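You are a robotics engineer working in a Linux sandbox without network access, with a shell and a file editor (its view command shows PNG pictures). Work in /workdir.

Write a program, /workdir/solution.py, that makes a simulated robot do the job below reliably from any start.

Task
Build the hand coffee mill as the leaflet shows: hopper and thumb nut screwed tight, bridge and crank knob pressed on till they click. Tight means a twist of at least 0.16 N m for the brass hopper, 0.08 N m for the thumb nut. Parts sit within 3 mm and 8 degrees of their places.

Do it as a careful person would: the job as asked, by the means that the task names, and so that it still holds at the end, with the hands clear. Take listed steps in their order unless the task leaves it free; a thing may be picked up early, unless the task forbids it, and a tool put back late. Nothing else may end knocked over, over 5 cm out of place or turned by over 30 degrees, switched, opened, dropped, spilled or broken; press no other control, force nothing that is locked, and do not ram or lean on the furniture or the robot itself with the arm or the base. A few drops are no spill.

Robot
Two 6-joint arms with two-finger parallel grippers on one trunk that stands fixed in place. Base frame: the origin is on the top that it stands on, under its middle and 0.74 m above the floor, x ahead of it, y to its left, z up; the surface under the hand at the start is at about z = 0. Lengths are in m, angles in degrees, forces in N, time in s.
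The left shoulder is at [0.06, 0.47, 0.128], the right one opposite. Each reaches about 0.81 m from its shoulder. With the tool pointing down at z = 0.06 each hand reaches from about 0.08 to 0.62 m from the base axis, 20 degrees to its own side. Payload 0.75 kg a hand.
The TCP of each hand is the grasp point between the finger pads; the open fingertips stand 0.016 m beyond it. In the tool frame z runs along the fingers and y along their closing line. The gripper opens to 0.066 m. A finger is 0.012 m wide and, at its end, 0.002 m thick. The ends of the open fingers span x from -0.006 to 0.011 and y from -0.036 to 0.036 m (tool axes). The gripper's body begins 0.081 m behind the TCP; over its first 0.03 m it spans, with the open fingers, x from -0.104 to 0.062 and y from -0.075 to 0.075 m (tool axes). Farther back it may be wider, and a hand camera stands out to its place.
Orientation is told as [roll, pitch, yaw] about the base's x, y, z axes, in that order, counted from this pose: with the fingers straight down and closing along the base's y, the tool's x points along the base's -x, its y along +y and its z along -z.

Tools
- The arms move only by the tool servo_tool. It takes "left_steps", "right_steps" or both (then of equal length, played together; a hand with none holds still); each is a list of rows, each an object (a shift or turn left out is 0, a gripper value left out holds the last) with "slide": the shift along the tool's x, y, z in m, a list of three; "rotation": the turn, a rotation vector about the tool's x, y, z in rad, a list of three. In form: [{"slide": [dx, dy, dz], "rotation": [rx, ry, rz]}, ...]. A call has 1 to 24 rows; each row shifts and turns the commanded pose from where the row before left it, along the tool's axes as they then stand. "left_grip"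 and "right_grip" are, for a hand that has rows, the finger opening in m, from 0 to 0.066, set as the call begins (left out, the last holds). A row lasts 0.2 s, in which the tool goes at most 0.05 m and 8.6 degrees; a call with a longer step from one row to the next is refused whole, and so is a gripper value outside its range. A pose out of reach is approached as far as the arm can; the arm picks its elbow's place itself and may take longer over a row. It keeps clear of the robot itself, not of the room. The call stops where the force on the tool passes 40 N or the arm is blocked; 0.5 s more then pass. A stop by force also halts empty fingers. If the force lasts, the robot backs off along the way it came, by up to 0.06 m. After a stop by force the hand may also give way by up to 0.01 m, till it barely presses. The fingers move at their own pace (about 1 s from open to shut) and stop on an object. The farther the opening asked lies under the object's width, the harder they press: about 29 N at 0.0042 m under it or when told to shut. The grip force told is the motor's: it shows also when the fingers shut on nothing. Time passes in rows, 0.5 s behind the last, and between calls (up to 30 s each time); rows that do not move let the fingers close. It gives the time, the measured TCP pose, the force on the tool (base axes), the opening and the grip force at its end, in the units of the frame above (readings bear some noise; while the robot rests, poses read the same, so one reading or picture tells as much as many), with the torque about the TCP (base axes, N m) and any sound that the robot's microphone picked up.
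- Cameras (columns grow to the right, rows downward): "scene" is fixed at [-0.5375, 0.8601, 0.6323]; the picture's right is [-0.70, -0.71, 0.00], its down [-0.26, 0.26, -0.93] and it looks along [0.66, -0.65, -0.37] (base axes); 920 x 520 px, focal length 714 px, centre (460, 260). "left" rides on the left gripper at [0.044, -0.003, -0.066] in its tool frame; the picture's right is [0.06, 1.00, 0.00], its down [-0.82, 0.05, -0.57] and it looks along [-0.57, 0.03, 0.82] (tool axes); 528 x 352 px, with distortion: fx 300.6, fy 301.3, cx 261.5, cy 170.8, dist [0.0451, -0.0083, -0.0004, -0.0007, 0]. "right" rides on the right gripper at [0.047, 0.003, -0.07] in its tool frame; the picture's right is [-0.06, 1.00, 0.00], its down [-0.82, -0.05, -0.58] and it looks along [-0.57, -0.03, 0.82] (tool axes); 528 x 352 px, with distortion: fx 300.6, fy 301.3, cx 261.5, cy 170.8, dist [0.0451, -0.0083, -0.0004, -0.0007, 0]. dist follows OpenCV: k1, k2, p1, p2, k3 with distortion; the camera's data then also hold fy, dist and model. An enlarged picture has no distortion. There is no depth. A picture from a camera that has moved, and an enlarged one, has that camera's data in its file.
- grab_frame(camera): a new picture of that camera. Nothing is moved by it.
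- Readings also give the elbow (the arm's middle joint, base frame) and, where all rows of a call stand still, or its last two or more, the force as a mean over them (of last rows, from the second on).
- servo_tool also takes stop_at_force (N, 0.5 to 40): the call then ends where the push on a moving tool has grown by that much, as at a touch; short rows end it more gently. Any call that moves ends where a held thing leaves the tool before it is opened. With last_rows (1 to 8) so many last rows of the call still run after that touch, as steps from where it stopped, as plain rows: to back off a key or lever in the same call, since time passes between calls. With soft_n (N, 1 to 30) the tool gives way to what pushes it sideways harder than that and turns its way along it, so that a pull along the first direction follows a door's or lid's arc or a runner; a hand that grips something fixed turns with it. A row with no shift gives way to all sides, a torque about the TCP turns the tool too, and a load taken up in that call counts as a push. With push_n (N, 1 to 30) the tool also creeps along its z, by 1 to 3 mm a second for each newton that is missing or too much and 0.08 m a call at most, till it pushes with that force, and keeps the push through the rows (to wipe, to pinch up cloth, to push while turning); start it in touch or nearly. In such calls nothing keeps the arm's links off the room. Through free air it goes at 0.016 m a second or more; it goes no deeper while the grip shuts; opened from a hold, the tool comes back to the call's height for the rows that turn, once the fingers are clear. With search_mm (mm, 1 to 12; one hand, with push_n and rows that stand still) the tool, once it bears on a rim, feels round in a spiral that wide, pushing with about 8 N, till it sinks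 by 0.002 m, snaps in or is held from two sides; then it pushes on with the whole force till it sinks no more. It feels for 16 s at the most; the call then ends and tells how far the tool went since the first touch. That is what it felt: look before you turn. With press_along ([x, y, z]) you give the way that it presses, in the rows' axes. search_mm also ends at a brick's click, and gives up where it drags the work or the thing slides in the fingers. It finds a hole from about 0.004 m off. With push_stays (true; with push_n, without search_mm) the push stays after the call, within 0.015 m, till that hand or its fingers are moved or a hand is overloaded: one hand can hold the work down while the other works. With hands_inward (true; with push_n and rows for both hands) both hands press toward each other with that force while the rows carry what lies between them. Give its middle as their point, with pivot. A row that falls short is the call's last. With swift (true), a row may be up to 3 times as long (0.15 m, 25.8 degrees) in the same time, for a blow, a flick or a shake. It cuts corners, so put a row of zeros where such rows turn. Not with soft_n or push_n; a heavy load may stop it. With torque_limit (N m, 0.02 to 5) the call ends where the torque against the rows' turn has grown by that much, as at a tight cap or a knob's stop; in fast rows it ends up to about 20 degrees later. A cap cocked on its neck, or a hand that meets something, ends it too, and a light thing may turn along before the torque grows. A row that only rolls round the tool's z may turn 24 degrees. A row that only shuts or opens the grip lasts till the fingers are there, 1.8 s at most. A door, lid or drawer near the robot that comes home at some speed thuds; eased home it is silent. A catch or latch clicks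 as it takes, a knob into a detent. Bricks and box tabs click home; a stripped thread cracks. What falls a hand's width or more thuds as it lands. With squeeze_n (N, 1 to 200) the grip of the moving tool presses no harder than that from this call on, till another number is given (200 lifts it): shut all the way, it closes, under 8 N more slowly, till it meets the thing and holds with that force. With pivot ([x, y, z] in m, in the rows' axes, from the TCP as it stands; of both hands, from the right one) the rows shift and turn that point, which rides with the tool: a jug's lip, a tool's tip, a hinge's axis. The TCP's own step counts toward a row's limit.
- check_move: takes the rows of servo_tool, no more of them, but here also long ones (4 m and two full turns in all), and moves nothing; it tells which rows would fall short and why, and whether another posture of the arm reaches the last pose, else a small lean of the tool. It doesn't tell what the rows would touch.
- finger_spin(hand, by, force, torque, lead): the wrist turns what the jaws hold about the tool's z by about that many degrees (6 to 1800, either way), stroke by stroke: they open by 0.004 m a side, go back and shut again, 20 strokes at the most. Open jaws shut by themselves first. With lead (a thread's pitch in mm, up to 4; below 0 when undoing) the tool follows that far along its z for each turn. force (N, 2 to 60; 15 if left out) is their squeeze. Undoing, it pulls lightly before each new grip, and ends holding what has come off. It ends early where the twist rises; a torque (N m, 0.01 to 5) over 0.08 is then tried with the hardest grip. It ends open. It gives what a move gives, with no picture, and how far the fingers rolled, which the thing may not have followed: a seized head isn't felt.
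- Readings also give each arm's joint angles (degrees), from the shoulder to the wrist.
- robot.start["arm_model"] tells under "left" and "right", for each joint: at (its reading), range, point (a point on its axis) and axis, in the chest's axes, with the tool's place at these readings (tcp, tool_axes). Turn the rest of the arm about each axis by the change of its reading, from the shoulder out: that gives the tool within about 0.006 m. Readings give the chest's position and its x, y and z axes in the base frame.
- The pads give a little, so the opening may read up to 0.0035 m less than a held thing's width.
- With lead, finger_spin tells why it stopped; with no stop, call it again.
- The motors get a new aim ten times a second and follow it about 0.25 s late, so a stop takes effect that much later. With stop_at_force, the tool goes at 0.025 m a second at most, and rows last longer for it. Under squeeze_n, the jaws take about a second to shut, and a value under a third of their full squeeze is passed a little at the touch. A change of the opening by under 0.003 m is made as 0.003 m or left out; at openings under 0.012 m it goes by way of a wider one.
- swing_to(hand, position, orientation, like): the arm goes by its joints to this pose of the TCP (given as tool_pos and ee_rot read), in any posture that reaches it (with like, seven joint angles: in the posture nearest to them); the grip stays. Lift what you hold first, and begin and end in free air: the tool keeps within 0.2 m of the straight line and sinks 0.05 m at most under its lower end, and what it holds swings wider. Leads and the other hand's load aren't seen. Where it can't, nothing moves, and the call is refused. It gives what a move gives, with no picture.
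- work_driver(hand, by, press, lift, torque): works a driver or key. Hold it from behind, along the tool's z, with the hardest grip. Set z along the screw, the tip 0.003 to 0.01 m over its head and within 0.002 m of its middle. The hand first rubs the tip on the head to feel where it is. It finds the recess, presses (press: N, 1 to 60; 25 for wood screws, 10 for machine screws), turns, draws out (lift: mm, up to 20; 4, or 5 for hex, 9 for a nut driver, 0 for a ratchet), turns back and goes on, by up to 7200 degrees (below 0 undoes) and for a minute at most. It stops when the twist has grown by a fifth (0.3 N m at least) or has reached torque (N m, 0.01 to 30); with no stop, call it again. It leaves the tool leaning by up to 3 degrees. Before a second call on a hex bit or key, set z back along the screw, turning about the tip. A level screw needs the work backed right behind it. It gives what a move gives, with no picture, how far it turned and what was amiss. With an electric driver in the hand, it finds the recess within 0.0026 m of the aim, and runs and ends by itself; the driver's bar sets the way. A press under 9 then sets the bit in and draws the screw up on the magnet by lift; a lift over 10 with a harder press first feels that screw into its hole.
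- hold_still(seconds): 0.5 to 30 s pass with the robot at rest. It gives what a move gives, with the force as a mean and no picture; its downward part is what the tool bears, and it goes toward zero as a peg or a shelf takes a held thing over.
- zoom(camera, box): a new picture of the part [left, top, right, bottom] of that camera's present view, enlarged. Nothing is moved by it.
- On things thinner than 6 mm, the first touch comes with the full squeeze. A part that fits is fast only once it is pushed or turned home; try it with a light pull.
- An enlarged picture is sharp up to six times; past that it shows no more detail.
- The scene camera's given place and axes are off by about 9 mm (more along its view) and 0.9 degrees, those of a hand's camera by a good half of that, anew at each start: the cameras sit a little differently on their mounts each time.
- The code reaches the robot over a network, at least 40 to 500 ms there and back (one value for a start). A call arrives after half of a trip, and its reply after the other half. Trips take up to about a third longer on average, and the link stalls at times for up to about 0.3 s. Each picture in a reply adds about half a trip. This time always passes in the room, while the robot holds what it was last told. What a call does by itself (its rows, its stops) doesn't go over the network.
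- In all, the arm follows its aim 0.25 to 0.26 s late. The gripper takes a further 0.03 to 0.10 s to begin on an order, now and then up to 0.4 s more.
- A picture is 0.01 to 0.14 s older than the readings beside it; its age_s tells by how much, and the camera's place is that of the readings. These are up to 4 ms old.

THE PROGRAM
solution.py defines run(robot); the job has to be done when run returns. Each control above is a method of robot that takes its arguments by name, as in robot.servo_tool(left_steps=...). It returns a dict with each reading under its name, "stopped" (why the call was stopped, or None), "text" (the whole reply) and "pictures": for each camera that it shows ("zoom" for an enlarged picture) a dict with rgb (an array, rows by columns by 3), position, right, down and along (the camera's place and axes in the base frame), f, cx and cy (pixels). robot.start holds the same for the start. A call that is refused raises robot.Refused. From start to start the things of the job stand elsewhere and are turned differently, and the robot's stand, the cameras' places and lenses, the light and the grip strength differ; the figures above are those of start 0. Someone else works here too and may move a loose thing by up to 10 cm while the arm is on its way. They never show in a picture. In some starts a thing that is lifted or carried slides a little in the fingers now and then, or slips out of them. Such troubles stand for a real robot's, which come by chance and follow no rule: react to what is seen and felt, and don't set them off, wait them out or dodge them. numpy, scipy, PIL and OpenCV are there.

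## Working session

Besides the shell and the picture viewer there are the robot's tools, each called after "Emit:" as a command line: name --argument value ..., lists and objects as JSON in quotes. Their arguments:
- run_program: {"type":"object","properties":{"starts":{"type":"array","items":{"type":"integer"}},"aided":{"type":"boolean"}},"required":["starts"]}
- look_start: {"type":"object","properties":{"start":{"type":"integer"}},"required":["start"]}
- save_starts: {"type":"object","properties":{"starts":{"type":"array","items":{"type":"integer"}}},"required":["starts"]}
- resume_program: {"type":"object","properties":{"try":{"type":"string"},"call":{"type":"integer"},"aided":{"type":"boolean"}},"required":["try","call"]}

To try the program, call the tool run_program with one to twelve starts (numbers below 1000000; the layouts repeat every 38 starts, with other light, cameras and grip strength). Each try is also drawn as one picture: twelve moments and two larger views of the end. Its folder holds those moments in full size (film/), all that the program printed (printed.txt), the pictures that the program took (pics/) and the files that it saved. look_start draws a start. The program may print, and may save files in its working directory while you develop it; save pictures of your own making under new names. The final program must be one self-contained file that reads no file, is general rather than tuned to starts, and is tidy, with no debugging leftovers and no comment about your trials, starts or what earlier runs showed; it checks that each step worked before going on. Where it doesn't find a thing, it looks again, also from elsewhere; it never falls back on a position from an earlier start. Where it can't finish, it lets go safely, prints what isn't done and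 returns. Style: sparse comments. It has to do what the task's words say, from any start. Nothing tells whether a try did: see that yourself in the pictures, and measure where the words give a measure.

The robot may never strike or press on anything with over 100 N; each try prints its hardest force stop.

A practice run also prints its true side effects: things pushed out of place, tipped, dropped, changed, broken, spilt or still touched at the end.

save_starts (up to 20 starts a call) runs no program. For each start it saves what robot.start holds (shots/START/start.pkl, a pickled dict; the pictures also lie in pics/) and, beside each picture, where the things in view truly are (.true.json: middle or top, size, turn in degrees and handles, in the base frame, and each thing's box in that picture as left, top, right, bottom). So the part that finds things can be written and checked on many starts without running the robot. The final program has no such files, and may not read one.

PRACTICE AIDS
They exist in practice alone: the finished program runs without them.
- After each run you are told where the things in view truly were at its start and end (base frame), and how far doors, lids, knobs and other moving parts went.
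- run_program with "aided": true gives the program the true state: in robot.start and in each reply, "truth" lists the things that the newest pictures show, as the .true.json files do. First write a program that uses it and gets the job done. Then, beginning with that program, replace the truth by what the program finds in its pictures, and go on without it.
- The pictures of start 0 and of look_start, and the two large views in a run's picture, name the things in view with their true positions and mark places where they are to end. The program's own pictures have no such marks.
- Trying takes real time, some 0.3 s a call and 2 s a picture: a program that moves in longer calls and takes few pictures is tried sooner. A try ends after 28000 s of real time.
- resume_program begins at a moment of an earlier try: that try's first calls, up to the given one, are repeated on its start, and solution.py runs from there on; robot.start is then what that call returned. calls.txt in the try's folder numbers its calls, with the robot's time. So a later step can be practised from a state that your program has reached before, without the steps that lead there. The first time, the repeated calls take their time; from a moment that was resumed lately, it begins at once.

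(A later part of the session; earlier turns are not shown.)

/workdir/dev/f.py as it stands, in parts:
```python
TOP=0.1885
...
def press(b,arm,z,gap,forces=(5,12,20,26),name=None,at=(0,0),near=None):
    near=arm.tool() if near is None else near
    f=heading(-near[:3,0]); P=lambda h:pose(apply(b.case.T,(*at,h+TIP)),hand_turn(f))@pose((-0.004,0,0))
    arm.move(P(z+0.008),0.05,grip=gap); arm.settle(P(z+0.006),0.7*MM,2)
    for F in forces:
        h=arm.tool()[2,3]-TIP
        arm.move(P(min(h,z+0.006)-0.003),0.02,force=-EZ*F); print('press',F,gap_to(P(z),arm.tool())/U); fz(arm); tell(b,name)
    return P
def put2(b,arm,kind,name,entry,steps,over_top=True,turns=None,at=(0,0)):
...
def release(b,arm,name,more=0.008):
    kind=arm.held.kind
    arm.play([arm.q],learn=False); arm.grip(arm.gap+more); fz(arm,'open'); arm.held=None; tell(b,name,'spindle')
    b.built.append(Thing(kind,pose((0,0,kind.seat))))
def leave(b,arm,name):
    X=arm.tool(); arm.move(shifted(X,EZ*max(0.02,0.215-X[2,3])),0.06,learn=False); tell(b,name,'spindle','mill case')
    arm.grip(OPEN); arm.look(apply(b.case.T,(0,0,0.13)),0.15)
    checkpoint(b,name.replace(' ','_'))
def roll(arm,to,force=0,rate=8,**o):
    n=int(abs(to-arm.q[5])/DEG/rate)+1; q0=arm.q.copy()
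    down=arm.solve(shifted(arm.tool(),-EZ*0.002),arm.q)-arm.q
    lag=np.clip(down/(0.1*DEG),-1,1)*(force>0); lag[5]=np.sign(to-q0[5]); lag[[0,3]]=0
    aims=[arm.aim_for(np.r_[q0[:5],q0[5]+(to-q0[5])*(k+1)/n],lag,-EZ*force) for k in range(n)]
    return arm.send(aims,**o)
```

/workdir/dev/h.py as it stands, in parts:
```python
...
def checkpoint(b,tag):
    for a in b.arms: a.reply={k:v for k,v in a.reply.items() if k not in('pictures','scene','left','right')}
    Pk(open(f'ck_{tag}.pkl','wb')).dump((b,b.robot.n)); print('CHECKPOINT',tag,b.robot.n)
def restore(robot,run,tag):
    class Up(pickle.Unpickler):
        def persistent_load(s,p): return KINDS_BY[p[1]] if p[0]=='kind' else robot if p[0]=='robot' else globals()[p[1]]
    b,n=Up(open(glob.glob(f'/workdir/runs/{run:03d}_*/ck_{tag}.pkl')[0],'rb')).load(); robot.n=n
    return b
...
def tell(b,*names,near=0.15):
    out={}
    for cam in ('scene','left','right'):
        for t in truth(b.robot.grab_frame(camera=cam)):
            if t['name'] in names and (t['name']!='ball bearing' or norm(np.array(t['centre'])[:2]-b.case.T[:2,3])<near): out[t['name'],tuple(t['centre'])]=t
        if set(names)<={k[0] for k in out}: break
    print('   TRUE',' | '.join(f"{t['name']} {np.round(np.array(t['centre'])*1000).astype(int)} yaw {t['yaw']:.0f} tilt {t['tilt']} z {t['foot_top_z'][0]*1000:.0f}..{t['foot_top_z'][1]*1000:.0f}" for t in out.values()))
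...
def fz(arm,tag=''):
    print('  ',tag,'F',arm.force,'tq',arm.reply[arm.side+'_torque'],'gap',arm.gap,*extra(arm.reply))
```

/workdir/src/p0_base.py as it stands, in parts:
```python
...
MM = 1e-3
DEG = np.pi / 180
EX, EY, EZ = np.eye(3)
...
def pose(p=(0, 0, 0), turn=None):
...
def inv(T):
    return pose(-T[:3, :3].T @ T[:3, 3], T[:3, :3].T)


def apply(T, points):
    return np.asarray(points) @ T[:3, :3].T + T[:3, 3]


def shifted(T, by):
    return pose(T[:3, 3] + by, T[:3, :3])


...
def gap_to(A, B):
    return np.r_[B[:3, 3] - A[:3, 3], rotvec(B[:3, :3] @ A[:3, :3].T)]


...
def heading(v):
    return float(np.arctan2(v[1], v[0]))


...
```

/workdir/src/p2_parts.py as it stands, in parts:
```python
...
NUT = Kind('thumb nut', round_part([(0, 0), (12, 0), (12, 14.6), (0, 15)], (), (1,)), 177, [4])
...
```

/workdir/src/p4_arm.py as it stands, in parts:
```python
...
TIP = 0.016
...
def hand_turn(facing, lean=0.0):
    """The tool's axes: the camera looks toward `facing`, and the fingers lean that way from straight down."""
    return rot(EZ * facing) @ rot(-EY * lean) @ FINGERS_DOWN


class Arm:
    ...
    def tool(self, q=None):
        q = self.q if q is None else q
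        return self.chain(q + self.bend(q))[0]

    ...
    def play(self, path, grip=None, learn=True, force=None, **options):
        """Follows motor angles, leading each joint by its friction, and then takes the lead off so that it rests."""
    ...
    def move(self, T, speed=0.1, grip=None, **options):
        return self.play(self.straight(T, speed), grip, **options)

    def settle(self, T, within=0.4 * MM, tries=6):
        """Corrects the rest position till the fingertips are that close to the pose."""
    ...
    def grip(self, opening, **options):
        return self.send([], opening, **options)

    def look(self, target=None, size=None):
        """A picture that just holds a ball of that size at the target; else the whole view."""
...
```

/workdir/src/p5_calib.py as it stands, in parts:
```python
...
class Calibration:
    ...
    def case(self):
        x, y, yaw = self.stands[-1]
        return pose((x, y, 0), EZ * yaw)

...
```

```bash
cd /workdir; cat dev/h.py dev/e.py dev/f.py dev/t6.py dev/build.py dev/pr.sh dev/notes.py dev/x0.py
```

```text
import pickle,types,glob
np.set_printoptions(precision=2,suppress=True,linewidth=200)
KN={'mill case':CASE,'grounds drawer':DRAWER,'ball bearing':BEARING,'spindle':SPINDLE,'cone burr':CONE,'ring burr':RING,'brass hopper':HOPPER,'bearing bridge':BRIDGE,'hopper lid':LID,'spacer':SPACER,'crank':CRANK,'thumb nut':NUT,'crank knob':KNOB}
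KINDS_BY={k.name:k for k in KN.values()}
def tpose(t):
    k=KN[t['name']]; return pose(t['centre'],[0,0,t['yaw']*DEG])@pose(-k.middle)
class Pk(pickle.Pickler):
    def persistent_id(s,o):
        if isinstance(o,Kind): return ('kind',o.name)
        if isinstance(o,Log): return ('robot',)
        if isinstance(o,type) and globals().get(o.__name__) is o and o.__module__==__name__: return ('class',o.__name__)
def checkpoint(b,tag):
    for a in b.arms: a.reply={k:v for k,v in a.reply.items() if k not in('pictures','scene','left','right')}
    Pk(open(f'ck_{tag}.pkl','wb')).dump((b,b.robot.n)); print('CHECKPOINT',tag,b.robot.n)
def restore(robot,run,tag):
    class Up(pickle.Unpickler):
        def persistent_load(s,p): return KINDS_BY[p[1]] if p[0]=='kind' else robot if p[0]=='robot' else globals()[p[1]]
    b,n=Up(open(glob.glob(f'/workdir/runs/{run:03d}_*/ck_{tag}.pkl')[0],'rb')).load(); robot.n=n
    return b
def from_truth(b,robot):
    seen={}
    for t in truth(robot.start): seen[(t['name'],tuple(t['centre']))]=t
    for t in seen.values():
        if t['name']=='mill case': b.case=Thing(CASE,tpose(t)); b.calibration.new_stand(b.case.T)
        elif t['name'] in KN:
            b.loose.append(Thing(KN[t['name']],tpose(t)))
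            if t['name']=='spindle': b.boards.append(box((*t['centre'][:2],0.017),(0.0105,0.0105,0.017),0.0105))
        elif 'board' in t['name']: b.boards.append((pose((*t['centre'][:2],0),EZ*t['yaw']*DEG),np.r_[0,0,0.0045,0.13,0.14,0.0045,0]))
    b.room.append(box((0.68,-0.28,0),(0.17,0.22,0.27)))
def tell(b,*names,near=0.15):
    out={}
    for cam in ('scene','left','right'):
        for t in truth(b.robot.grab_frame(camera=cam)):
            if t['name'] in names and (t['name']!='ball bearing' or norm(np.array(t['centre'])[:2]-b.case.T[:2,3])<near): out[t['name'],tuple(t['centre'])]=t
        if set(names)<={k[0] for k in out}: break
    print('   TRUE',' | '.join(f"{t['name']} {np.round(np.array(t['centre'])*1000).astype(int)} yaw {t['yaw']:.0f} tilt {t['tilt']} z {t['foot_top_z'][0]*1000:.0f}..{t['foot_top_z'][1]*1000:.0f}" for t in out.values()))
def extra(r):
    return [l for l in r['text'].split('\n') if not l.startswith(('left_','right_','chest','time','left joints','right joints'))]
def fz(arm,tag=''):
    print('  ',tag,'F',arm.force,'tq',arm.reply[arm.side+'_torque'],'gap',arm.gap,*extra(arm.reply))
U=np.r_[[MM]*3,[DEG]*3]
def slide(b,arm,goal):
    case=b.case
    def usable(held): return 0 if arm.room(arm.solve(goal@inv(held)))>0.1 else np.inf
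    over,on,opening,G=b.plan_grips(arm,case,usable)
    b.go(arm,over,opening)
    arm.settle(shifted(case.T@G,EZ*0.02),0.8*MM); arm.move(case.T@G,0.04); arm.settle(case.T@G,0.6*MM); fz(arm,'on')
    held=inv(arm.tool())@case.T
    arm.grip(0); fz(arm,'shut')
    g=gap_to(arm.tool()@held,goal)
    arm.move(goal@inv(held),0.06,force=EZ*5+2*unit(g[:3]*(1,1,0))); fz(arm,'drag'); tell(b,'mill case')
    arm.play([arm.q],learn=False); fz(arm,'relax')
    case.T=arm.tool()@held; case.T=pose(case.T[:3,3]*(1,1,0),EZ*heading(case.T[:3,0]))
    arm.grip(OPEN); arm.move(shifted(arm.tool(),EZ*0.04),0.05); tell(b,'mill case')
    b.calibration.new_stand(case.T)
def begin(robot):
    b=Bench(robot); from_truth(b,robot)
    for arm in b.arms: b.learn_fingers(arm)
    b.park(b.right)
    for arm in b.arms:
        for k,(turn,lean,d) in enumerate([(0,10,.26),(55,10,.25),(-50,5,.24),(90,25,.25),(0,35,.27)]):
            b.sight_case(arm,turn*DEG*arm.sign,lean*DEG,d,k==0)
        b.park(arm)
    for _ in range(3):
        slide(b,b.right,pose(SITE,EZ*90*DEG))
        for arm in b.arms[::-1]:
            for k,(turn,lean,d) in enumerate([(0,5,.2),(60,0,.2),(-60,0,.2),(0,0,.26)]):
                b.sight_case(arm,turn*DEG*arm.sign,lean*DEG,d,k==0)
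            print(arm.errors[:6]/DEG,arm.errors[6:9]/MM,arm.errors[9:]/DEG,b.calibration.stands)
            b.park(arm)
        if norm(b.case.T[:3,3]-SITE)<0.02: break
    checkpoint(b,'site'); return b
def drawer(b):
    arm=b.left; th=[t for t in b.loose if t.kind is DRAWER][0]
    def seat(out,up=0,aside=0,yaw=0): return b.case.T@pose((aside,0.038-out,0.014+up),EZ*yaw*DEG)@pose((0,-0.045,0))
    b.take(arm,th,lambda held:b.plan_put(arm,held,seat(0.1),EZ*0.02,[0])[0]+(0 if held[0,1]<0 else 20))
    b.go(arm,arm.solve(seat(0.11,0.012)@inv(arm.held.T)))
    b.see_case(arm); b.see_held(arm)
    print(arm.settle(seat(0.107,0.002,-0.004,8)@inv(arm.held.T),0.5*MM)); b.see_case(arm); b.see_held(arm)
    rel=lambda:gap_to(np.eye(4),inv(seat(0)@pose((0,0.045,0)))@arm.tool()@arm.held.T@pose((0,0.045,0)))/U
    for a in ((0.097,0.001,-0.004,8),(0.0885,0.0,-0.004,8),(0.0885,0.0,0.0015,8),(0.0865,0.0,0.0015,3),(0.08,0.0,0.001,0),(0.065,0,0,0),(0.043,0,0,0)):
        arm.move(seat(*a)@inv(arm.held.T),0.03,learn=False); print(a,rel()); fz(arm); tell(b,'grounds drawer','mill case')
    arm.look(b.case.middle,0.2)
    assert rel()[1]>-60
    arm.grip(OPEN); arm.held=None; arm.move(shifted(arm.tool(),EZ*0.05)); tell(b,'grounds drawer','mill case')
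    P=lambda out,z:seat(out)@pose((0,-0.064-0.011,z+0.016),hand_turn(90*DEG))
    arm.move(P(0.065,0.06),grip=0.0); arm.move(P(0.065,0.01))
    for out in (0.03,0.01,0,-0.005,-0.01,-0.015):
        arm.move(P(out,0.01),0.03,learn=False); print(out,gap_to(P(0,0.01),arm.tool())/U); fz(arm); tell(b,'grounds drawer','mill case'); arm.look(b.case.middle,0.2)
    arm.move(P(0.03,0.01)); arm.move(P(0.03,0.1),grip=OPEN)
    b.built.append(Thing(DRAWER,pose((0,-0.007,0.014))))
    checkpoint(b,'drawer')
def put(b,arm,kind,name,entry,low=-0.001,seat=None,steps=(),release=True,at=(0,0),turns=None):
    seat=kind.seat if seat is None else seat
    th=[t for t in b.loose if t.kind is kind][0]
    target=lambda z:b.case.T@pose((*at,z))
    skip=[b.case]
    b.take(arm,th,lambda held:b.plan_put(arm,held,target(seat+max(low,0)),EZ*(entry-seat-max(low,0)+0.005),turns,skip)[0],0.04 if kind is SPINDLE else 0.02)
    tell(b,name)
    cost,turn=b.plan_put(arm,arm.held.T,target(seat+max(low,0)),EZ*(entry-seat-max(low,0)+0.005),turns,skip)
    P=lambda z:target(z)@pose(turn=EZ*turn)@inv(arm.held.T)
    rel=lambda:gap_to(target(seat)@pose(turn=EZ*turn),arm.tool()@arm.held.T)/U
    b.go(arm,arm.solve(P(max(entry,0.095)+0.012)))
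    b.see_case(arm); b.see_held(arm)
    arm.move(P(entry+0.006),0.04); print(rel()); arm.move(P(entry+0.003),0.03); print(rel()); arm.settle(P(entry+0.003),0.6*MM,4); print(rel())
    checkpoint(b,name.replace(' ','_')+'_over')
    for z in (*steps,seat+low):
        arm.move(P(z),0.03,learn=False); print('to',z,rel()); fz(arm); tell(b,name)
    b.see_held(arm); b.see_case(arm); print(rel())
    if release: let_go(b,arm,name,seat)
    return P
def let_go(b,arm,name,seat):
    kind=arm.held.kind
    arm.play([arm.q],learn=False); arm.grip(arm.gap+0.008); fz(arm,'open'); arm.held=None; tell(b,name)
    X=arm.tool(); arm.move(shifted(X,EZ*max(0.02,(0.215 if any(t.kind is SPINDLE for t in b.built) or kind is SPINDLE else 0.13)-X[2,3])),0.06); tell(b,name,'mill case')
    b.built.append(Thing(kind,pose((0,0,seat)))); arm.look(apply(b.case.T,(0,0,seat)),0.1)
    checkpoint(b,name.replace(' ','_'))
TOP=0.1885
def spindle_of(b): return [t for t in b.built if t.kind is SPINDLE][0]
def top_of(b): return apply(b.case.T@spindle_of(b).T,(0,0,0.129))
def see_spindle(b,arm):
    sp=spindle_of(b); T=b.case.T@sp.T
    v=arm.look(apply(T,(0,0,0.115)),0.06)
    if arm.held: v.blockers.append((arm.held.kind.shape,v.tool@arm.held.T))
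    bl=[(k,X) for k,X in b.shapes() if k is not SPINDLE.shape]
    fit=match(v,SPINDLE.shape,T,stiffness((3*MM,3*MM,0.5*MM),(1.5*DEG,1.5*DEG,1*DEG)),0.006,bl)
    b.robot.note(view=('spindle',fit.T,v.camera))
    top=apply(inv(b.case.T)@fit.T,(0,0,0.129)); print('spindle',round(fit.score,2),fit.count,top/MM)
    R=rot(turn_between(EZ,top-(0,0,0.08)))@rot(EZ*heading(sp.T[:3,0])); sp.T=pose(np.array([0,0,0.08])-R[:,2]*0.0205,R)
def press(b,arm,z,gap,forces=(5,12,20,26),name=None,at=(0,0),near=None):
    near=arm.tool() if near is None else near
    f=heading(-near[:3,0]); P=lambda h:pose(apply(b.case.T,(*at,h+TIP)),hand_turn(f))@pose((-0.004,0,0))
    arm.move(P(z+0.008),0.05,grip=gap); arm.settle(P(z+0.006),0.7*MM,2)
    for F in forces:
        h=arm.tool()[2,3]-TIP
        arm.move(P(min(h,z+0.006)-0.003),0.02,force=-EZ*F); print('press',F,gap_to(P(z),arm.tool())/U); fz(arm); tell(b,name)
    return P
def put2(b,arm,kind,name,entry,steps,over_top=True,turns=None,at=(0,0)):
    seat=kind.seat
    th=[t for t in b.loose if t.kind is kind][0]
    skip=[b.case]
    low=max(steps[-1],seat)
    plan=lambda held:b.plan_put(arm,held,b.case.T@pose((*at,low)),EZ*(entry-low+0.005),turns,skip)
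    b.take(arm,th,lambda held:plan(held)[0],0.02)
    tell(b,name)
    cost,turn=plan(arm.held.T)
    def target(z):
        sp=spindle_of(b).T; off=(sp[:3,2]*(min(z,TOP)-0.08))[:2] if over_top else np.zeros(2)
        return b.case.T@pose((*(off+at),z),EZ*turn)
    P=lambda z:target(z)@inv(arm.held.T)
    rel=lambda:gap_to(target((arm.tool()@arm.held.T)[2,3])@pose((0,0,-(arm.tool()@arm.held.T)[2,3])),arm.tool()@arm.held.T)/U
    X=P(entry+0.012); back=-X[:3,0]*(1,1,0)*(kind.radius*0.9+0.002)
    b.go(arm,[q for q in (arm.solve(shifted(X,back*k)) for k in ((1,0.7,0.4,0) if over_top else (0,))) if arm.room(q)>0][0])
    b.see_case(arm); b.see_held(arm)
    if over_top: see_spindle(b,arm)
    arm.move(P(entry+0.007),0.04); print(rel()); arm.move(P(entry+0.002),0.03); print(rel()); arm.settle(P(entry+0.002),0.6*MM,4); print(rel())
    checkpoint(b,name.replace(' ','_')+'_over')
    for z in steps:
        arm.move(P(z),0.03,learn=False); print('to',z,rel()); fz(arm); tell(b,name,'spindle')
    b.see_held(arm)
    return P,rel
def release(b,arm,name,more=0.008):
    kind=arm.held.kind
    arm.play([arm.q],learn=False); arm.grip(arm.gap+more); fz(arm,'open'); arm.held=None; tell(b,name,'spindle')
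    b.built.append(Thing(kind,pose((0,0,kind.seat))))
def leave(b,arm,name):
    X=arm.tool(); arm.move(shifted(X,EZ*max(0.02,0.215-X[2,3])),0.06,learn=False); tell(b,name,'spindle','mill case')
    arm.grip(OPEN); arm.look(apply(b.case.T,(0,0,0.13)),0.15)
    checkpoint(b,name.replace(' ','_'))
def roll(arm,to,force=0,rate=8,**o):
    n=int(abs(to-arm.q[5])/DEG/rate)+1; q0=arm.q.copy()
    down=arm.solve(shifted(arm.tool(),-EZ*0.002),arm.q)-arm.q
    lag=np.clip(down/(0.1*DEG),-1,1)*(force>0); lag[5]=np.sign(to-q0[5]); lag[[0,3]]=0
    aims=[arm.aim_for(np.r_[q0[:5],q0[5]+(to-q0[5])*(k+1)/n],lag,-EZ*force) for k in range(n)]
    return arm.send(aims,**o)
def run(robot):
    robot=Log(robot); b=restore(robot,26,'spacer'); arm=b.right
    top=apply(b.case.T,(0,0,0.174))
    for turn,lean,d in ((0,30,0.12),(40,30,0.12),(-40,30,0.12),(0,5,0.12),(0,45,0.12)):
        b.go(arm,b.vantage(arm,top,d,turn*DEG,lean*DEG)); v=arm.look(top,0.03); robot.note(view=('spindle',b.case.T@pose((0,0,0.0595),EZ*(-151-91)*DEG),v.camera))
    spindle_of(b).T=pose((0,0,0.0595),EZ*(-151-91)*DEG)
    P,rel=put2(b,arm,CRANK,'crank',TOP,(0.183,0.176,0.169),turns=[-2*DEG])
    checkpoint(b,'crank_on')
import glob,sys
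src=''.join(open(f).read() for f in sorted(glob.glob('/workdir/src/p*.py')))
if len(sys.argv)>1:
    src+='\n\nimport sys; sys.path.insert(0,"/workdir/dev")\nfrom x0 import Log,truth\n'+open('/workdir/dev/h.py').read()+''.join(open(f).read() for f in sys.argv[1:])
open('/workdir/solution.py','w').write(src.rstrip()+'\n')
compile(src,'solution.py','exec')
#!/bin/bash
f=$(ls -d /workdir/runs/${R:-*}*/ | tail -1)printed.txt
python3 - "$f" <<'PY' | cut -c1-${W:-260}
import sys,re
out=[]
for l in open(sys.argv[1]):
    t=re.sub(r'\[ +','[',re.sub(' +',' ',l.rstrip()))
    t=re.sub(r' tq \[[^\]]*, ([^,\]]*)\]',r' tz \1',t)
    if l.startswith('   ') and out and not l.lstrip().startswith(('File','~')): out[-1]+=t
    else: out.append(t)
print('\n'.join(out))
PY
from vz import *
def noted(run):
    L=load(run); out=[]; last=None
    for n,name,kw,d in L:
        if name=='zoom': last=(n,d['pictures']['zoom'])
        if name=='note' and 'view' in kw:
            v=mkview(last[1]); k,T,cam=kw['view']; v.camera=cam; out.append((last[0],k,T,v))
    return out
KB={k.name:k for k in globals().values() if isinstance(k,Kind)}
if __name__=='__main__':
    import argparse
    a=argparse.ArgumentParser(); a.add_argument('run',type=int); a.add_argument('-n',type=int,nargs='*'); a.add_argument('-k',nargs='*'); a.add_argument('-g',type=float,default=1.6); a.add_argument('-c',type=int,default=3); a.add_argument('-s',type=float,default=1); a.add_argument('-x',action='store_true'); a=a.parse_args()
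    ims=[]
    for n,k,T,v in noted(a.run):
        if a.n and n not in a.n or a.k and k not in a.k: continue
        im=draw(v,[] if a.x else [(KB[k].shape,T)],s=a.s,gain=a.g); cv2.putText(im,f'{n} {k}',(3,13),0,0.45,(0,255,255),1); ims.append(im)
    mont(ims,cols=a.c,w=int(528*a.s)); print(len(ims))
import numpy as np, cv2, time, os, pickle
from scipy.spatial.transform import Rotation as Rot
R0=np.diag([-1.,1.,-1.])
def rot_of(rpy): return Rot.from_euler('xyz',rpy,degrees=True).as_matrix()@R0
def rpy_of(R): return Rot.from_matrix(R@R0).as_euler('xyz',degrees=True)
def save(n,p): cv2.imwrite(n+'.png',p['rgb'][:,:,::-1])
CAM={'left':np.array([0.044,-0.003,-0.066]),'right':np.array([0.047,0.003,-0.07])}
def unit(v): v=np.array(v,float); return v/np.linalg.norm(v)
def view_pose(hand,P,dist,yaw,pitch):
    R=rot_of([0,pitch,yaw])
    al=R@unit([-0.57,0.03 if hand=='left' else -0.03,0.82])
    c=np.array(P)-al*dist
    return c-R@CAM[hand],R
def proj(p,P):
    d=np.array(P)-p['position']; z=d@p['along']
    return np.array([p['cx']+p['f']*(d@p['right'])/z,p['cy']+p['f']*(d@p['down'])/z]),z
def truth(r):
    t=r['truth']
    return t['things'] if isinstance(t,dict) else t
class Log:
    def __init__(s,robot):
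        s.r=robot; s.start=robot.start; s.Refused=robot.Refused; s.f=open('log.pkl','wb'); s.n=0
        s.put('start',{},robot.start)
    def put(s,name,kw,r):
        d={k:v for k,v in r.items() if k not in('pictures','scene','left','right')}
        d['pictures']={}
        for c,p in r.get('pictures',{}).items():
            q={k:v for k,v in p.items() if k!='rgb'}
            q['jpg']=cv2.imencode('.jpg',p['rgb'][:,:,::-1],[1,96,cv2.IMWRITE_JPEG_SAMPLING_FACTOR,cv2.IMWRITE_JPEG_SAMPLING_FACTOR_444])[1].tobytes()
            d['pictures'][c]=q
        pickle.dump((s.n,name,kw,d),s.f); s.f.flush()
    def note(s,**kw): s.put('note',kw,{})
    def __getattr__(s,name):
        fn=getattr(s.r,name)
        def call(**kw):
            s.n+=1
            r=fn(**kw); s.put(name,kw,r); return r
        return call
def load(run):
    import glob
    f=open(glob.glob(f'/workdir/runs/{run:03d}_*/log.pkl')[0] if isinstance(run,int) else run,'rb'); out=[]
    while True:
        try: out.append(pickle.load(f))
        except EOFError: return out
def rgb(p): return cv2.imdecode(np.frombuffer(p['jpg'],np.uint8),1)[:,:,::-1]
class Kin:
    def __init__(s,start,hand):
        m=start['arm_model'][hand]; k=[0,1,3,4,5,6]
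        s.q0=np.radians(np.array(m['at'])[k]); s.pt=np.array(m['point'])[k]+[0,0,0.128]; s.ax=np.array([unit(m['axis'][i]) for i in k])
        s.p=np.array(m['tcp'])+[0,0,0.128]; R=np.array(m['tool_axes']).T; u,_,v=np.linalg.svd(R); s.R=u@v
    def fk(s,q,jac=False):
        R=np.eye(3); t=np.zeros(3); A=[];P=[]
        for a,p,d in zip(s.ax,s.pt,q-s.q0):
            A.append(R@a); P.append(R@p+t)
            Rj=Rot.from_rotvec(a*d).as_matrix(); t=t+R@(p-Rj@p); R=R@Rj
        p=R@s.p+t
        if jac:
            A=np.array(A); return p,R@s.R,np.vstack([np.cross(A,p-np.array(P)).T,A.T])
        return p,R@s.R
    def ik(s,p,R,q):
        q=q.copy()
        for i in range(20):
            p1,R1,J=s.fk(q,True); e=np.r_[p-p1,Rot.from_matrix(R@R1.T).as_rotvec()]
            q+=np.linalg.solve(J.T@J+1e-9*np.eye(6),J.T@e)
            if abs(e).max()<1e-8: break
        return q
def qof(r,h): return np.radians(np.array(r[h+'_joint angles'])[[0,1,3,4,5,6]])
```

```bash
cd /workdir
cat > dev/t6.py <<'E'
def run(robot):
    robot=Log(robot); b=restore(robot,27,'crank_on'); arm=b.right
    tell(b,'crank','spindle','mill case')
    X=arm.tool(); C=b.case.T
    for a in (10,25,10,0):
        arm.move(C@pose(turn=EZ*a*DEG)@inv(C)@X,0.03,learn=False); print('turn',a,gap_to(X,arm.tool())/U); fz(arm); tell(b,'crank','spindle','mill case','cone burr')
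    cr=inv(C)@arm.tool()@arm.held.T
    release(b,arm,'crank'); b.built[-1].T=pose((0,0,0.169),EZ*heading(cr[:3,0]))
    arm.move(shifted(arm.tool(),EZ*0.022),0.05)
    press(b,arm,0.177,0.013,(5,12,20),'crank')
    leave(b,arm,'crank')
    P,rel=put2(b,arm,NUT,'thumb nut',TOP,(0.186,0.183,0.18))
    checkpoint(b,'nut_on')
E
python3 dev/build.py dev/e.py dev/f.py dev/t6.py; ls runs | tail -3
```

```text
025_start14
026_start14
027_start14
```

Emit:
resume_program --try "027_start14" --call 678 --aided true

```text
start 14: the program ran to its end; ended at 1032 s after 61 calls; force stops 0; side effects: mill nut is still touched; picture: runs/028_start14/film.png
truly, at the start (base frame, m): mill case middle [0.332, -0.009, 0.045], turned 43.0 degrees; grounds drawer middle [0.245, 0.271, 0.029], turned -90.0 degrees; ball bearing middle [0.173, 0.213, 0.004], turned 102.0 degrees; ball bearing middle [0.225, 0.183, 0.013], turned -171.0 degrees; spindle middle [0.445, 0.348, 0.074], turned -90.0 degrees; cone burr middle [0.479, 0.391, 0.019], turned 158.0 degrees; ring burr middle [0.496, 0.234, 0.022], turned 116.0 degrees; hopper lid middle [0.27, -0.262, 0.015], turned 105.0 degrees; spacer middle [0.081, -0.3, 0.004], turned -41.0 degrees; crank middle [0.336, -0.197, 0.022], turned 2.0 degrees; brass hopper middle [0.403, 0.252, 0.04], turned -73.0 degrees; bearing bridge middle [0.159, -0.158, 0.007], turned 100.0 degrees; thumb nut middle [0.363, -0.305, 0.017], turned 18.0 degrees; crank knob middle [0.42, -0.382, 0.025], turned 144.0 degrees; crank board middle [0.371, -0.256, 0.008], turned -87.0 degrees; burr board middle [0.359, 0.263, 0.017], turned -90.0 degrees
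truly, at the end (base frame, m): mill case middle [0.201, 0.002, 0.045], turned 91.0 degrees; hopper lid middle [0.201, 0.003, 0.156], turned 133.0 degrees; spacer middle [0.201, 0.003, 0.165], turned -47.0 degrees; crank middle [0.181, 0.037, 0.179], turned 121.0 degrees; brass hopper middle [0.201, 0.002, 0.111], turned -142.0 degrees; bearing bridge middle [0.201, 0.002, 0.143], turned 92.0 degrees; thumb nut middle [0.201, 0.003, 0.192], turned 52.0 degrees; crank knob middle [0.42, -0.382, 0.025], turned 144.0 degrees; burr board middle [0.359, 0.263, 0.017], turned -90.0 degrees; crank board middle [0.371, -0.256, 0.008], turned -87.0 degrees
spindle [201   2 124] yaw -137 tilt 0 z 59..188 | crank [196  40 186] yaw 99 tilt 1 z 172..199
turn 0 [-0.12  0.64  0.94  0.13 -0.15 -0.19]
    F [ 3.3 15.   6.8] tq [-0.24, 0.07, -0.05] gap 0.0108
   TRUE mill case [201   2  45] yaw 91 tilt 0 z 0..90 | spindle [201   3 124] yaw -140 tilt 0 z 59..188 | crank [202  41 185] yaw 89 tilt 1 z 172..199
   open F [ 0.  -4.2 -2.7] tq [0.08, 0.06, 0.06] gap 0.0189
   TRUE spindle [201   3 124] yaw -142 tilt 0 z 59..188 | crank [198  42 180] yaw 96 tilt 5 z 163..197
press 5 [-0.2  -1.08  0.85 -0.42  0.12 -0.03]
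    F [ 0.4 -1.2  0.8] tq [-0.13, -0.06, 0.0] gap 0.0129
   TRUE crank [195  41 182] yaw 98 tilt 1 z 168..196
press 12 [-0.51 -1.39  0.7   0.17 -0.02 -0.05]
    F [-1.6 -7.9  5.2] tq [0.07, -0.11, 0.02] gap 0.0129
   TRUE crank [181  36 183] yaw 122 tilt 1 z 169..197
press 20 [-3.87 -0.28  0.55 -0.    0.39  0.26]
    F [ 1.1  6.5 22.2] tq [-0.28, -0.15, -0.14] gap 0.0127
   TRUE crank [181  36 183] yaw 122 tilt 2 z 169..197
   TRUE mill case [201   2  45] yaw 91 tilt 0 z 0..90 | spindle [201   3 124] yaw -120 tilt 0 z 59..188 | crank [181  37 179] yaw 120 tilt 6 z 161..197
CHECKPOINT crank 712
see thumb nut 0.75 73 [-2.85  0.68 -2.22 -0.05  0.1  -0.01]
see thumb nut 0.66 71 [-0.81 -0.74  0.82  0.11 -0.14 -0.03]
at grip [-0.43  0.11 -0.15]
held thumb nut 0.8 56 [-0.12 -0.32 -0.1  -0.17 -0.55 -0.01] gap 0.023
   TRUE thumb nut [ 363 -306   36] yaw 18 tilt 0 z 28..43
case 0.92 16 [-0.19 -0.12  0.12 -0.01 -0.    0.21]
held thumb nut 0.75 54 [ 0.08  0.09 -0.04 -0.4   0.24 -0.01] gap 0.023
spindle 0.69 31 [  0.15   0.35 188.6 ]
[  1.27   0.76 192.88   0.06   0.05  -0.09]
[ -1.3   -1.69 192.67   0.24   0.19  -0.  ]
[ -0.15  -0.93 188.43  -0.48   0.09  -0.  ]
CHECKPOINT thumb_nut_over 732
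to 0.186 [ -0.48  -0.41 186.9   -0.12   0.14   0.09]
    F [-1.8 -6.6 -4.1] tq [-0.04, 0.02, -0.05] gap 0.023
   TRUE spindle [201   3 124] yaw -120 tilt 0 z 59..188 | thumb nut [201   3 196] yaw 52 tilt 1 z 188..204
to 0.183 [ -0.15   0.99 182.56   0.15   0.01   0.06]
    F [ 3.7 15.3  7.3] tq [-0.21, 0.17, -0.05] gap 0.023
   TRUE spindle [201   3 124] yaw -119 tilt 0 z 59..188 | thumb nut [201   3 192] yaw 52 tilt 0 z 184..200
to 0.18 [ -0.12   0.94 182.53   0.33  -0.07   0.05]
    F [-0.1  1.4  1.6] tq [0.08, 0.12, -0.01] gap 0.023
   TRUE spindle [201   3 124] yaw -119 tilt 0 z 59..188 | thumb nut [201   3 192] yaw 52 tilt 0 z 184..199
held thumb nut 0.74 54 [ 0.08  0.   -0.02 -0.05  0.34 -0.  ] gap 0.023
CHECKPOINT nut_on 739
```

```bash
cd /workdir; ls runs | tail -3; bash dev/pr.sh | head -40; ls runs/028_start14
```

```text
026_start14
027_start14
028_start14
 TRUE mill case [201 2 45] yaw 91 tilt 0 z 0..90 | spindle [201 2 124] yaw -150 tilt 1 z 59..188 | crank [201 40 184] yaw 89 tilt 1 z 171..198
turn 10 [-4.31 -0.68 0.34 0.09 -0.12 9.8 ] F [-2.1 -5.8 -5.6] tz 0.03 gap 0.0108 TRUE mill case [201 2 45] yaw 91 tilt 0 z 0..90 | spindle [201 2 124] yaw -148 tilt 1 z 59..188 | crank [195 40 185] yaw 99 tilt 1 z 171..198
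turn 25 [-9.51 -1.9 1.11 0.43 -0.25 24.88] F [3.1 14. 7. ] tz -0.01 gap 0.0108 TRUE mill case [201 2 45] yaw 91 tilt 0 z 0..90 | spindle [201 2 124] yaw -137 tilt 0 z 59..188 | crank [186 37 185] yaw 114 tilt 1 z 172..199
turn 10 [-3.61 0.13 1.56 0.09 -0.02 9.81] F [0.9 5.9 1.2] tz -0.04 gap 0.0108 TRUE mill case [201 2 45] yaw 91 tilt 0 z 0..90 | spindle [201 2 124] yaw -137 tilt 0 z 59..188 | crank [196 40 186] yaw 99 tilt 1 z 172..199
turn 0 [-0.12 0.64 0.94 0.13 -0.15 -0.19] F [3.3 15. 6.8] tz -0.05 gap 0.0108 TRUE mill case [201 2 45] yaw 91 tilt 0 z 0..90 | spindle [201 3 124] yaw -140 tilt 0 z 59..188 | crank [202 41 185] yaw 89 tilt 1 z 172..199 open F [0. -4.2 -2.7] tz 0.06 gap 0.0189
press 5 [-0.2 -1.08 0.85 -0.42 0.12 -0.03] F [0.4 -1.2 0.8] tz 0.0 gap 0.0129 TRUE crank [195 41 182] yaw 98 tilt 1 z 168..196
press 12 [-0.51 -1.39 0.7 0.17 -0.02 -0.05] F [-1.6 -7.9 5.2] tz 0.02 gap 0.0129 TRUE crank [181 36 183] yaw 122 tilt 1 z 169..197
press 20 [-3.87 -0.28 0.55 -0. 0.39 0.26] F [1.1 6.5 22.2] tz -0.14 gap 0.0127 TRUE crank [181 36 183] yaw 122 tilt 2 z 169..197 TRUE mill case [201 2 45] yaw 91 tilt 0 z 0..90 | spindle [201 3 124] yaw -120 tilt 0 z 59..188 | crank [181 37 179] yaw 120 tilt 6
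CHECKPOINT crank 712
see thumb nut 0.75 73 [-2.85 0.68 -2.22 -0.05 0.1 -0.01]
see thumb nut 0.66 71 [-0.81 -0.74 0.82 0.11 -0.14 -0.03]
at grip [-0.43 0.11 -0.15]
held thumb nut 0.8 56 [-0.12 -0.32 -0.1 -0.17 -0.55 -0.01] gap 0.023 TRUE thumb nut [363 -306 36] yaw 18 tilt 0 z 28..43
case 0.92 16 [-0.19 -0.12 0.12 -0.01 -0. 0.21]
held thumb nut 0.75 54 [0.08 0.09 -0.04 -0.4 0.24 -0.01] gap 0.023
spindle 0.69 31 [0.15 0.35 188.6 ]
[1.27 0.76 192.88 0.06 0.05 -0.09]
[-1.3 -1.69 192.67 0.24 0.19 -0. ]
[-0.15 -0.93 188.43 -0.48 0.09 -0. ]
CHECKPOINT thumb_nut_over 732
to 0.186 [-0.48 -0.41 186.9 -0.12 0.14 0.09] F [-1.8 -6.6 -4.1] tz -0.05 gap 0.023 TRUE spindle [201 3 124] yaw -120 tilt 0 z 59..188 | thumb nut [201 3 196] yaw 52 tilt 1 z 188..204
to 0.183 [-0.15 0.99 182.56 0.15 0.01 0.06] F [3.7 15.3 7.3] tz -0.05 gap 0.023 TRUE spindle [201 3 124] yaw -119 tilt 0 z 59..188 | thumb nut [201 3 192] yaw 52 tilt 0 z 184..200
to 0.18 [-0.12 0.94 182.53 0.33 -0.07 0.05] F [-0.1 1.4 1.6] tz -0.01 gap 0.023 TRUE spindle [201 3 124] yaw -119 tilt 0 z 59..188 | thumb nut [201 3 192] yaw 52 tilt 0 z 184..199
held thumb nut 0.74 54 [0.08 0. -0.02 -0.05 0.34 -0. ] gap 0.023
CHECKPOINT nut_on 739
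calls.txt
ck_crank.pkl
ck_nut_on.pkl
ck_thumb_nut_over.pkl
film
film.png
log.pkl
pics
printed.txt
solution.py
```

View /workdir/runs/028_start14/film.png

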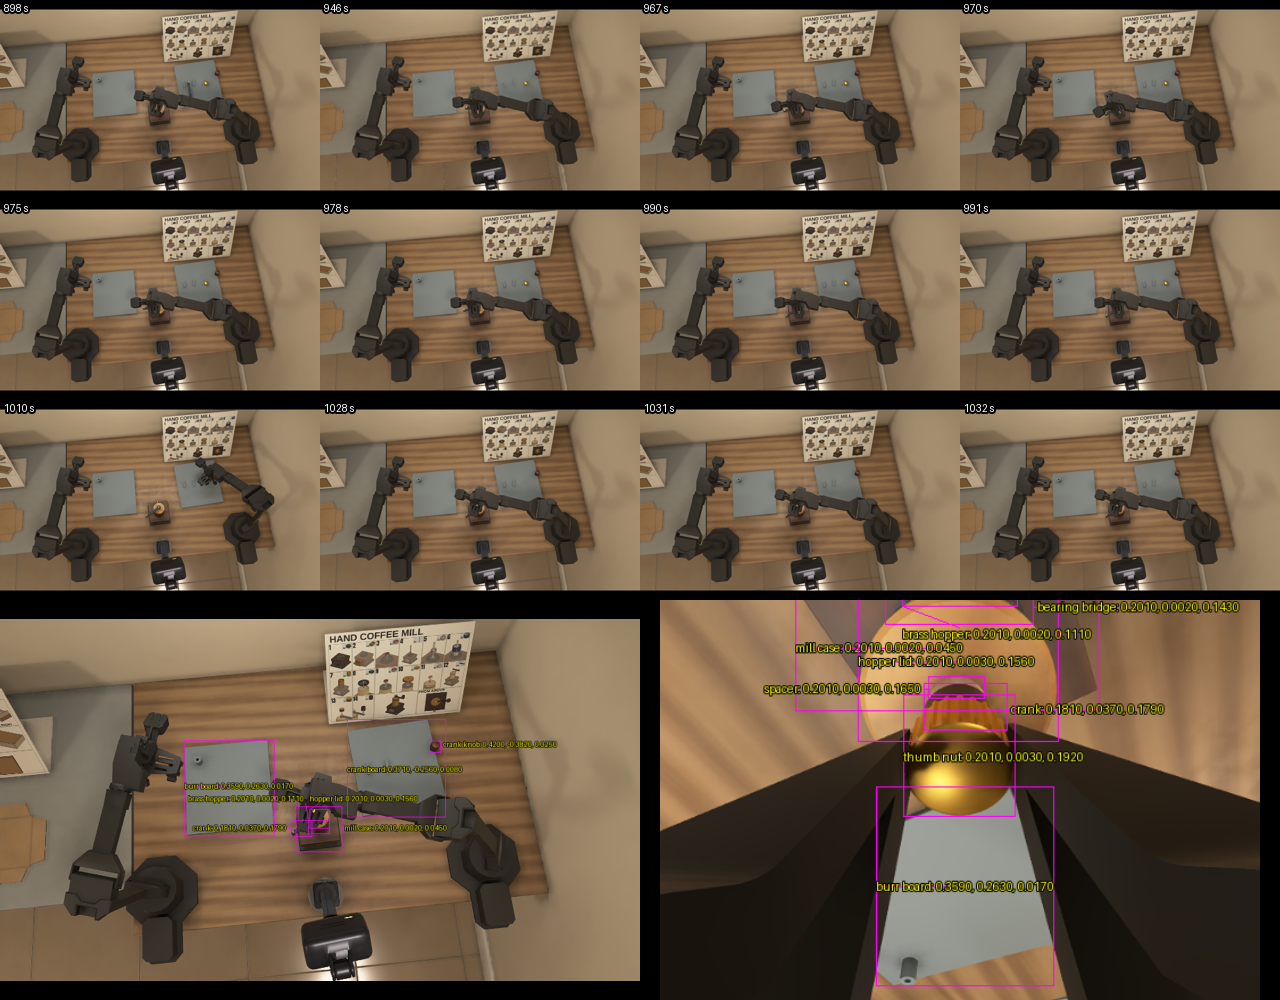

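```bash
cd /workdir; cat runs/025_start14/solution.py | tail -32
```

```text
    return P,rel
def release(b,arm,name,more=0.008):
    kind=arm.held.kind
    arm.play([arm.q],learn=False); arm.grip(arm.gap+more); fz(arm,'open'); arm.held=None; tell(b,name,'spindle')
    b.built.append(Thing(kind,pose((0,0,kind.seat))))
def leave(b,arm,name):
    X=arm.tool(); arm.move(shifted(X,EZ*max(0.02,0.215-X[2,3])),0.06,learn=False); tell(b,name,'spindle','mill case')
    arm.grip(OPEN); arm.look(apply(b.case.T,(0,0,0.13)),0.15)
    checkpoint(b,name.replace(' ','_'))
def roll(arm,to,force=0,rate=8,**o):
    n=int(abs(to-arm.q[5])/DEG/rate)+1; q0=arm.q.copy()
    down=arm.solve(shifted(arm.tool(),-EZ*0.002),arm.q)-arm.q
    lag=np.clip(down/(0.1*DEG),-1,1)*(force>0); lag[5]=np.sign(to-q0[5]); lag[[0,3]]=0
    aims=[arm.aim_for(np.r_[q0[:5],q0[5]+(to-q0[5])*(k+1)/n],lag,-EZ*force) for k in range(n)]
    return arm.send(aims,**o)
def run(robot):
    robot=Log(robot); b=restore(robot,24,'hopper_on'); arm=b.left
    off=lambda:apply(inv(b.case.T),arm.tool()[:3,3])/MM
    def centre(z):
        X=arm.tool(); X=pose(apply(b.case.T,(0,0,z+TIP)),hand_turn(heading(-X[:3,0]))); arm.settle(X,0.5*MM,3); print('centred',off())
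    arm.play([arm.q],learn=False); arm.grip(OPEN); arm.held=None; tell(b,'brass hopper')
    for k in range(5):
        centre(0.116)
        roll(arm,150*DEG); centre(0.116); tell(b,'brass hopper'); arm.grip(0); print(off())
        for to in (50,-50,-150):
            stop=roll(arm,to*DEG,3,torque_limit=0.2); print(stop,off(),arm.q[5]/DEG); fz(arm); tell(b,'brass hopper','mill case')
            if stop: break
        if stop: break
        arm.play([arm.q],learn=False); arm.grip(OPEN)
    for k in range(4):
        stop=roll(arm,arm.q[5]-(1+k)*DEG,3); print(stop,off(),arm.q[5]/DEG); fz(arm); tell(b,'brass hopper','mill case')
    arm.play([arm.q],learn=False); arm.grip(OPEN); b.built.append(Thing(HOPPER,pose((0,0,0.08)))); leave(b,arm,'brass hopper')
```

```bash
cd /workdir; cat > dev/t6.py <<'E'
def run(robot):
    robot=Log(robot); b=restore(robot,28,'nut_on'); arm=b.right
    off=lambda:apply(inv(b.case.T),arm.tool()[:3,3])/MM
    def centre(z):
        X=arm.tool(); X=pose(apply(b.case.T,(0,0,z+TIP)),hand_turn(heading(-X[:3,0]))); arm.settle(X,0.5*MM,3); print('centred',off())
    names=('thumb nut','spindle','crank')
    print(arm.q/DEG,off())
    for to in (arm.q[5]/DEG-50,arm.q[5]/DEG-100):
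        stop=roll(arm,to*DEG,2,torque_limit=0.2); print(stop,off(),arm.q[5]/DEG); fz(arm); tell(b,*names)
    for k in range(5):
        arm.play([arm.q],learn=False); arm.grip(0.034); arm.held=None; tell(b,*names)
        arm.move(shifted(arm.tool(),EZ*0.02),0.05)
        roll(arm,150*DEG); centre(0.205); centre(0.188); tell(b,*names); arm.grip(0); print(off())
        for to in (50,-50,-150):
            stop=roll(arm,to*DEG,2,torque_limit=0.2); print(stop,off(),arm.q[5]/DEG); fz(arm); tell(b,*names)
            if stop: break
        if stop: break
        if k==1: break
    arm.look()
E
python3 dev/build.py dev/e.py dev/f.py dev/t6.py
```

```text
(no output)
```

Emit:
resume_program --try "028_start14" --call 739 --aided true

```text
start 14: the program ran to its end; ended at 1106 s after 45 calls; force stops 0; side effects: mill nut is still touched; picture: runs/029_start14/film.png
truly, at the start (base frame, m): mill case middle [0.332, -0.009, 0.045], turned 43.0 degrees; grounds drawer middle [0.245, 0.271, 0.029], turned -90.0 degrees; ball bearing middle [0.173, 0.213, 0.004], turned 102.0 degrees; ball bearing middle [0.225, 0.183, 0.013], turned -171.0 degrees; spindle middle [0.445, 0.348, 0.074], turned -90.0 degrees; cone burr middle [0.479, 0.391, 0.019], turned 158.0 degrees; ring burr middle [0.496, 0.234, 0.022], turned 116.0 degrees; hopper lid middle [0.27, -0.262, 0.015], turned 105.0 degrees; spacer middle [0.081, -0.3, 0.004], turned -41.0 degrees; crank middle [0.336, -0.197, 0.022], turned 2.0 degrees; brass hopper middle [0.403, 0.252, 0.04], turned -73.0 degrees; bearing bridge middle [0.159, -0.158, 0.007], turned 100.0 degrees; thumb nut middle [0.363, -0.305, 0.017], turned 18.0 degrees; crank knob middle [0.42, -0.382, 0.025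], turned 144.0 degrees; crank board middle [0.371, -0.256, 0.008], turned -87.0 degrees; burr board middle [0.359, 0.263, 0.017], turned -90.0 degrees
truly, at the end (base frame, m): mill case middle [0.201, 0.002, 0.045], turned 91.0 degrees; hopper lid middle [0.201, 0.002, 0.156], turned 134.0 degrees; spacer middle [0.201, 0.001, 0.166], turned 132.0 degrees; crank middle [0.166, 0.019, 0.179], turned 154.0 degrees; brass hopper middle [0.201, 0.002, 0.111], turned -142.0 degrees; bearing bridge middle [0.201, 0.002, 0.143], turned 92.0 degrees; thumb nut middle [0.201, 0.001, 0.192], turned 32.0 degrees; crank knob middle [0.42, -0.382, 0.025], turned 144.0 degrees; burr board middle [0.359, 0.263, 0.017], turned -90.0 degrees; crank board middle [0.371, -0.256, 0.008], turned -87.0 degrees
0.023
   TRUE spindle [201   3 124] yaw -22 tilt 1 z 59..189 | crank [171 -21 179] yaw -142 tilt 6 z 161..197 | thumb nut [202   4 192] yaw 152 tilt 1 z 184..200
   TRUE spindle [201   3 124] yaw -22 tilt 0 z 59..188 | crank [170 -22 179] yaw -142 tilt 7 z 160..197 | thumb nut [201   2 192] yaw 153 tilt 0 z 184..199
centred [ -0.08   0.02 222.29]
centred [ -0.39   0.37 203.69]
   TRUE spindle [201   3 124] yaw -22 tilt 0 z 59..188 | crank [170 -22 179] yaw -142 tilt 7 z 160..197 | thumb nut [201   2 192] yaw 153 tilt 0 z 184..199
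[ -0.1    0.16 203.69]
None [ -0.38   0.78 203.79] 49.99197358727909
    F [ 2.  10.7  2.3] tq [0.17, -0.04, -0.15] gap 0.0228
   TRUE spindle [201   2 124] yaw 77 tilt 0 z 59..188 | crank [229 -25 179] yaw -43 tilt 7 z 160..197 | thumb nut [201   2 192] yaw -109 tilt 0 z 184..199
None [ -0.56   1.59 204.18] -49.97163076230292
    F [ 0.5  1.6 -0.3] tq [-0.03, -0.03, -0.07] gap 0.0227
   TRUE spindle [201   2 124] yaw 176 tilt 1 z 59..189 | crank [223  34 179] yaw 56 tilt 6 z 161..197 | thumb nut [201   1 192] yaw -9 tilt 1 z 184..200
None [ -1.17   1.32 203.99] -149.83564810075882
    F [ 4.3 16.8  6.6] tq [-0.22, 0.0, -0.12] gap 0.0227
   TRUE spindle [201   2 124] yaw -85 tilt 1 z 59..188 | crank [165  18 179] yaw 155 tilt 6 z 161..197 | thumb nut [201   2 192] yaw 90 tilt 1 z 184..200
   TRUE spindle [201   2 124] yaw -85 tilt 0 z 59..188 | crank [165  19 179] yaw 155 tilt 7 z 160..197 | thumb nut [201   1 192] yaw 90 tilt 0 z 184..200
centred [ -0.96   0.25 221.04]
centred [  0.18  -0.55 203.78]
   TRUE spindle [201   2 124] yaw -85 tilt 0 z 59..188 | crank [165  19 179] yaw 155 tilt 7 z 160..197 | thumb nut [201   1 192] yaw 90 tilt 0 z 184..200
[ -0.79   0.28 203.81]
None [ -1.29   0.51 203.89] 50.226924082946994
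    F [1.4 5.2 0.9] tq [0.04, 0.03, -0.07] gap 0.023
   TRUE spindle [201   2 124] yaw -86 tilt 1 z 59..188 | crank [166  18 179] yaw 154 tilt 7 z 161..197 | thumb nut [201   1 192] yaw -169 tilt 1 z 184..200
None [ -1.29   0.91 203.98] -49.95473660210096
    F [1.9 8.7 0.8] tq [-0.04, 0.04, -0.08] gap 0.023
   TRUE spindle [201   2 124] yaw -86 tilt 1 z 59..189 | crank [166  19 179] yaw 154 tilt 6 z 161..197 | thumb nut [201   1 192] yaw -68 tilt 0 z 185..200
None [ -1.48   1.02 203.68] -149.95140648639244
    F [ 4.2 17.4  6.1] tq [-0.05, 0.02, -0.08] gap 0.023
   TRUE spindle [201   2 124] yaw -86 tilt 1 z 59..188 | crank [166  19 179] yaw 154 tilt 7 z 161..197 | thumb nut [201   1 192] yaw 32 tilt 1 z 184..200
```

```bash
cd /workdir
sed -i 's|arm.q\[5\]/DEG-50,arm.q\[5\]/DEG-100|arm.q[5]/DEG+50,arm.q[5]/DEG+100|; s|roll(arm,150\*DEG)|roll(arm,-150*DEG)|; s|for to in (50,-50,-150)|for to in (-50,50,150)|' dev/t6.py; python3 dev/build.py dev/e.py dev/f.py dev/t6.py
```

```text
(no output)
```

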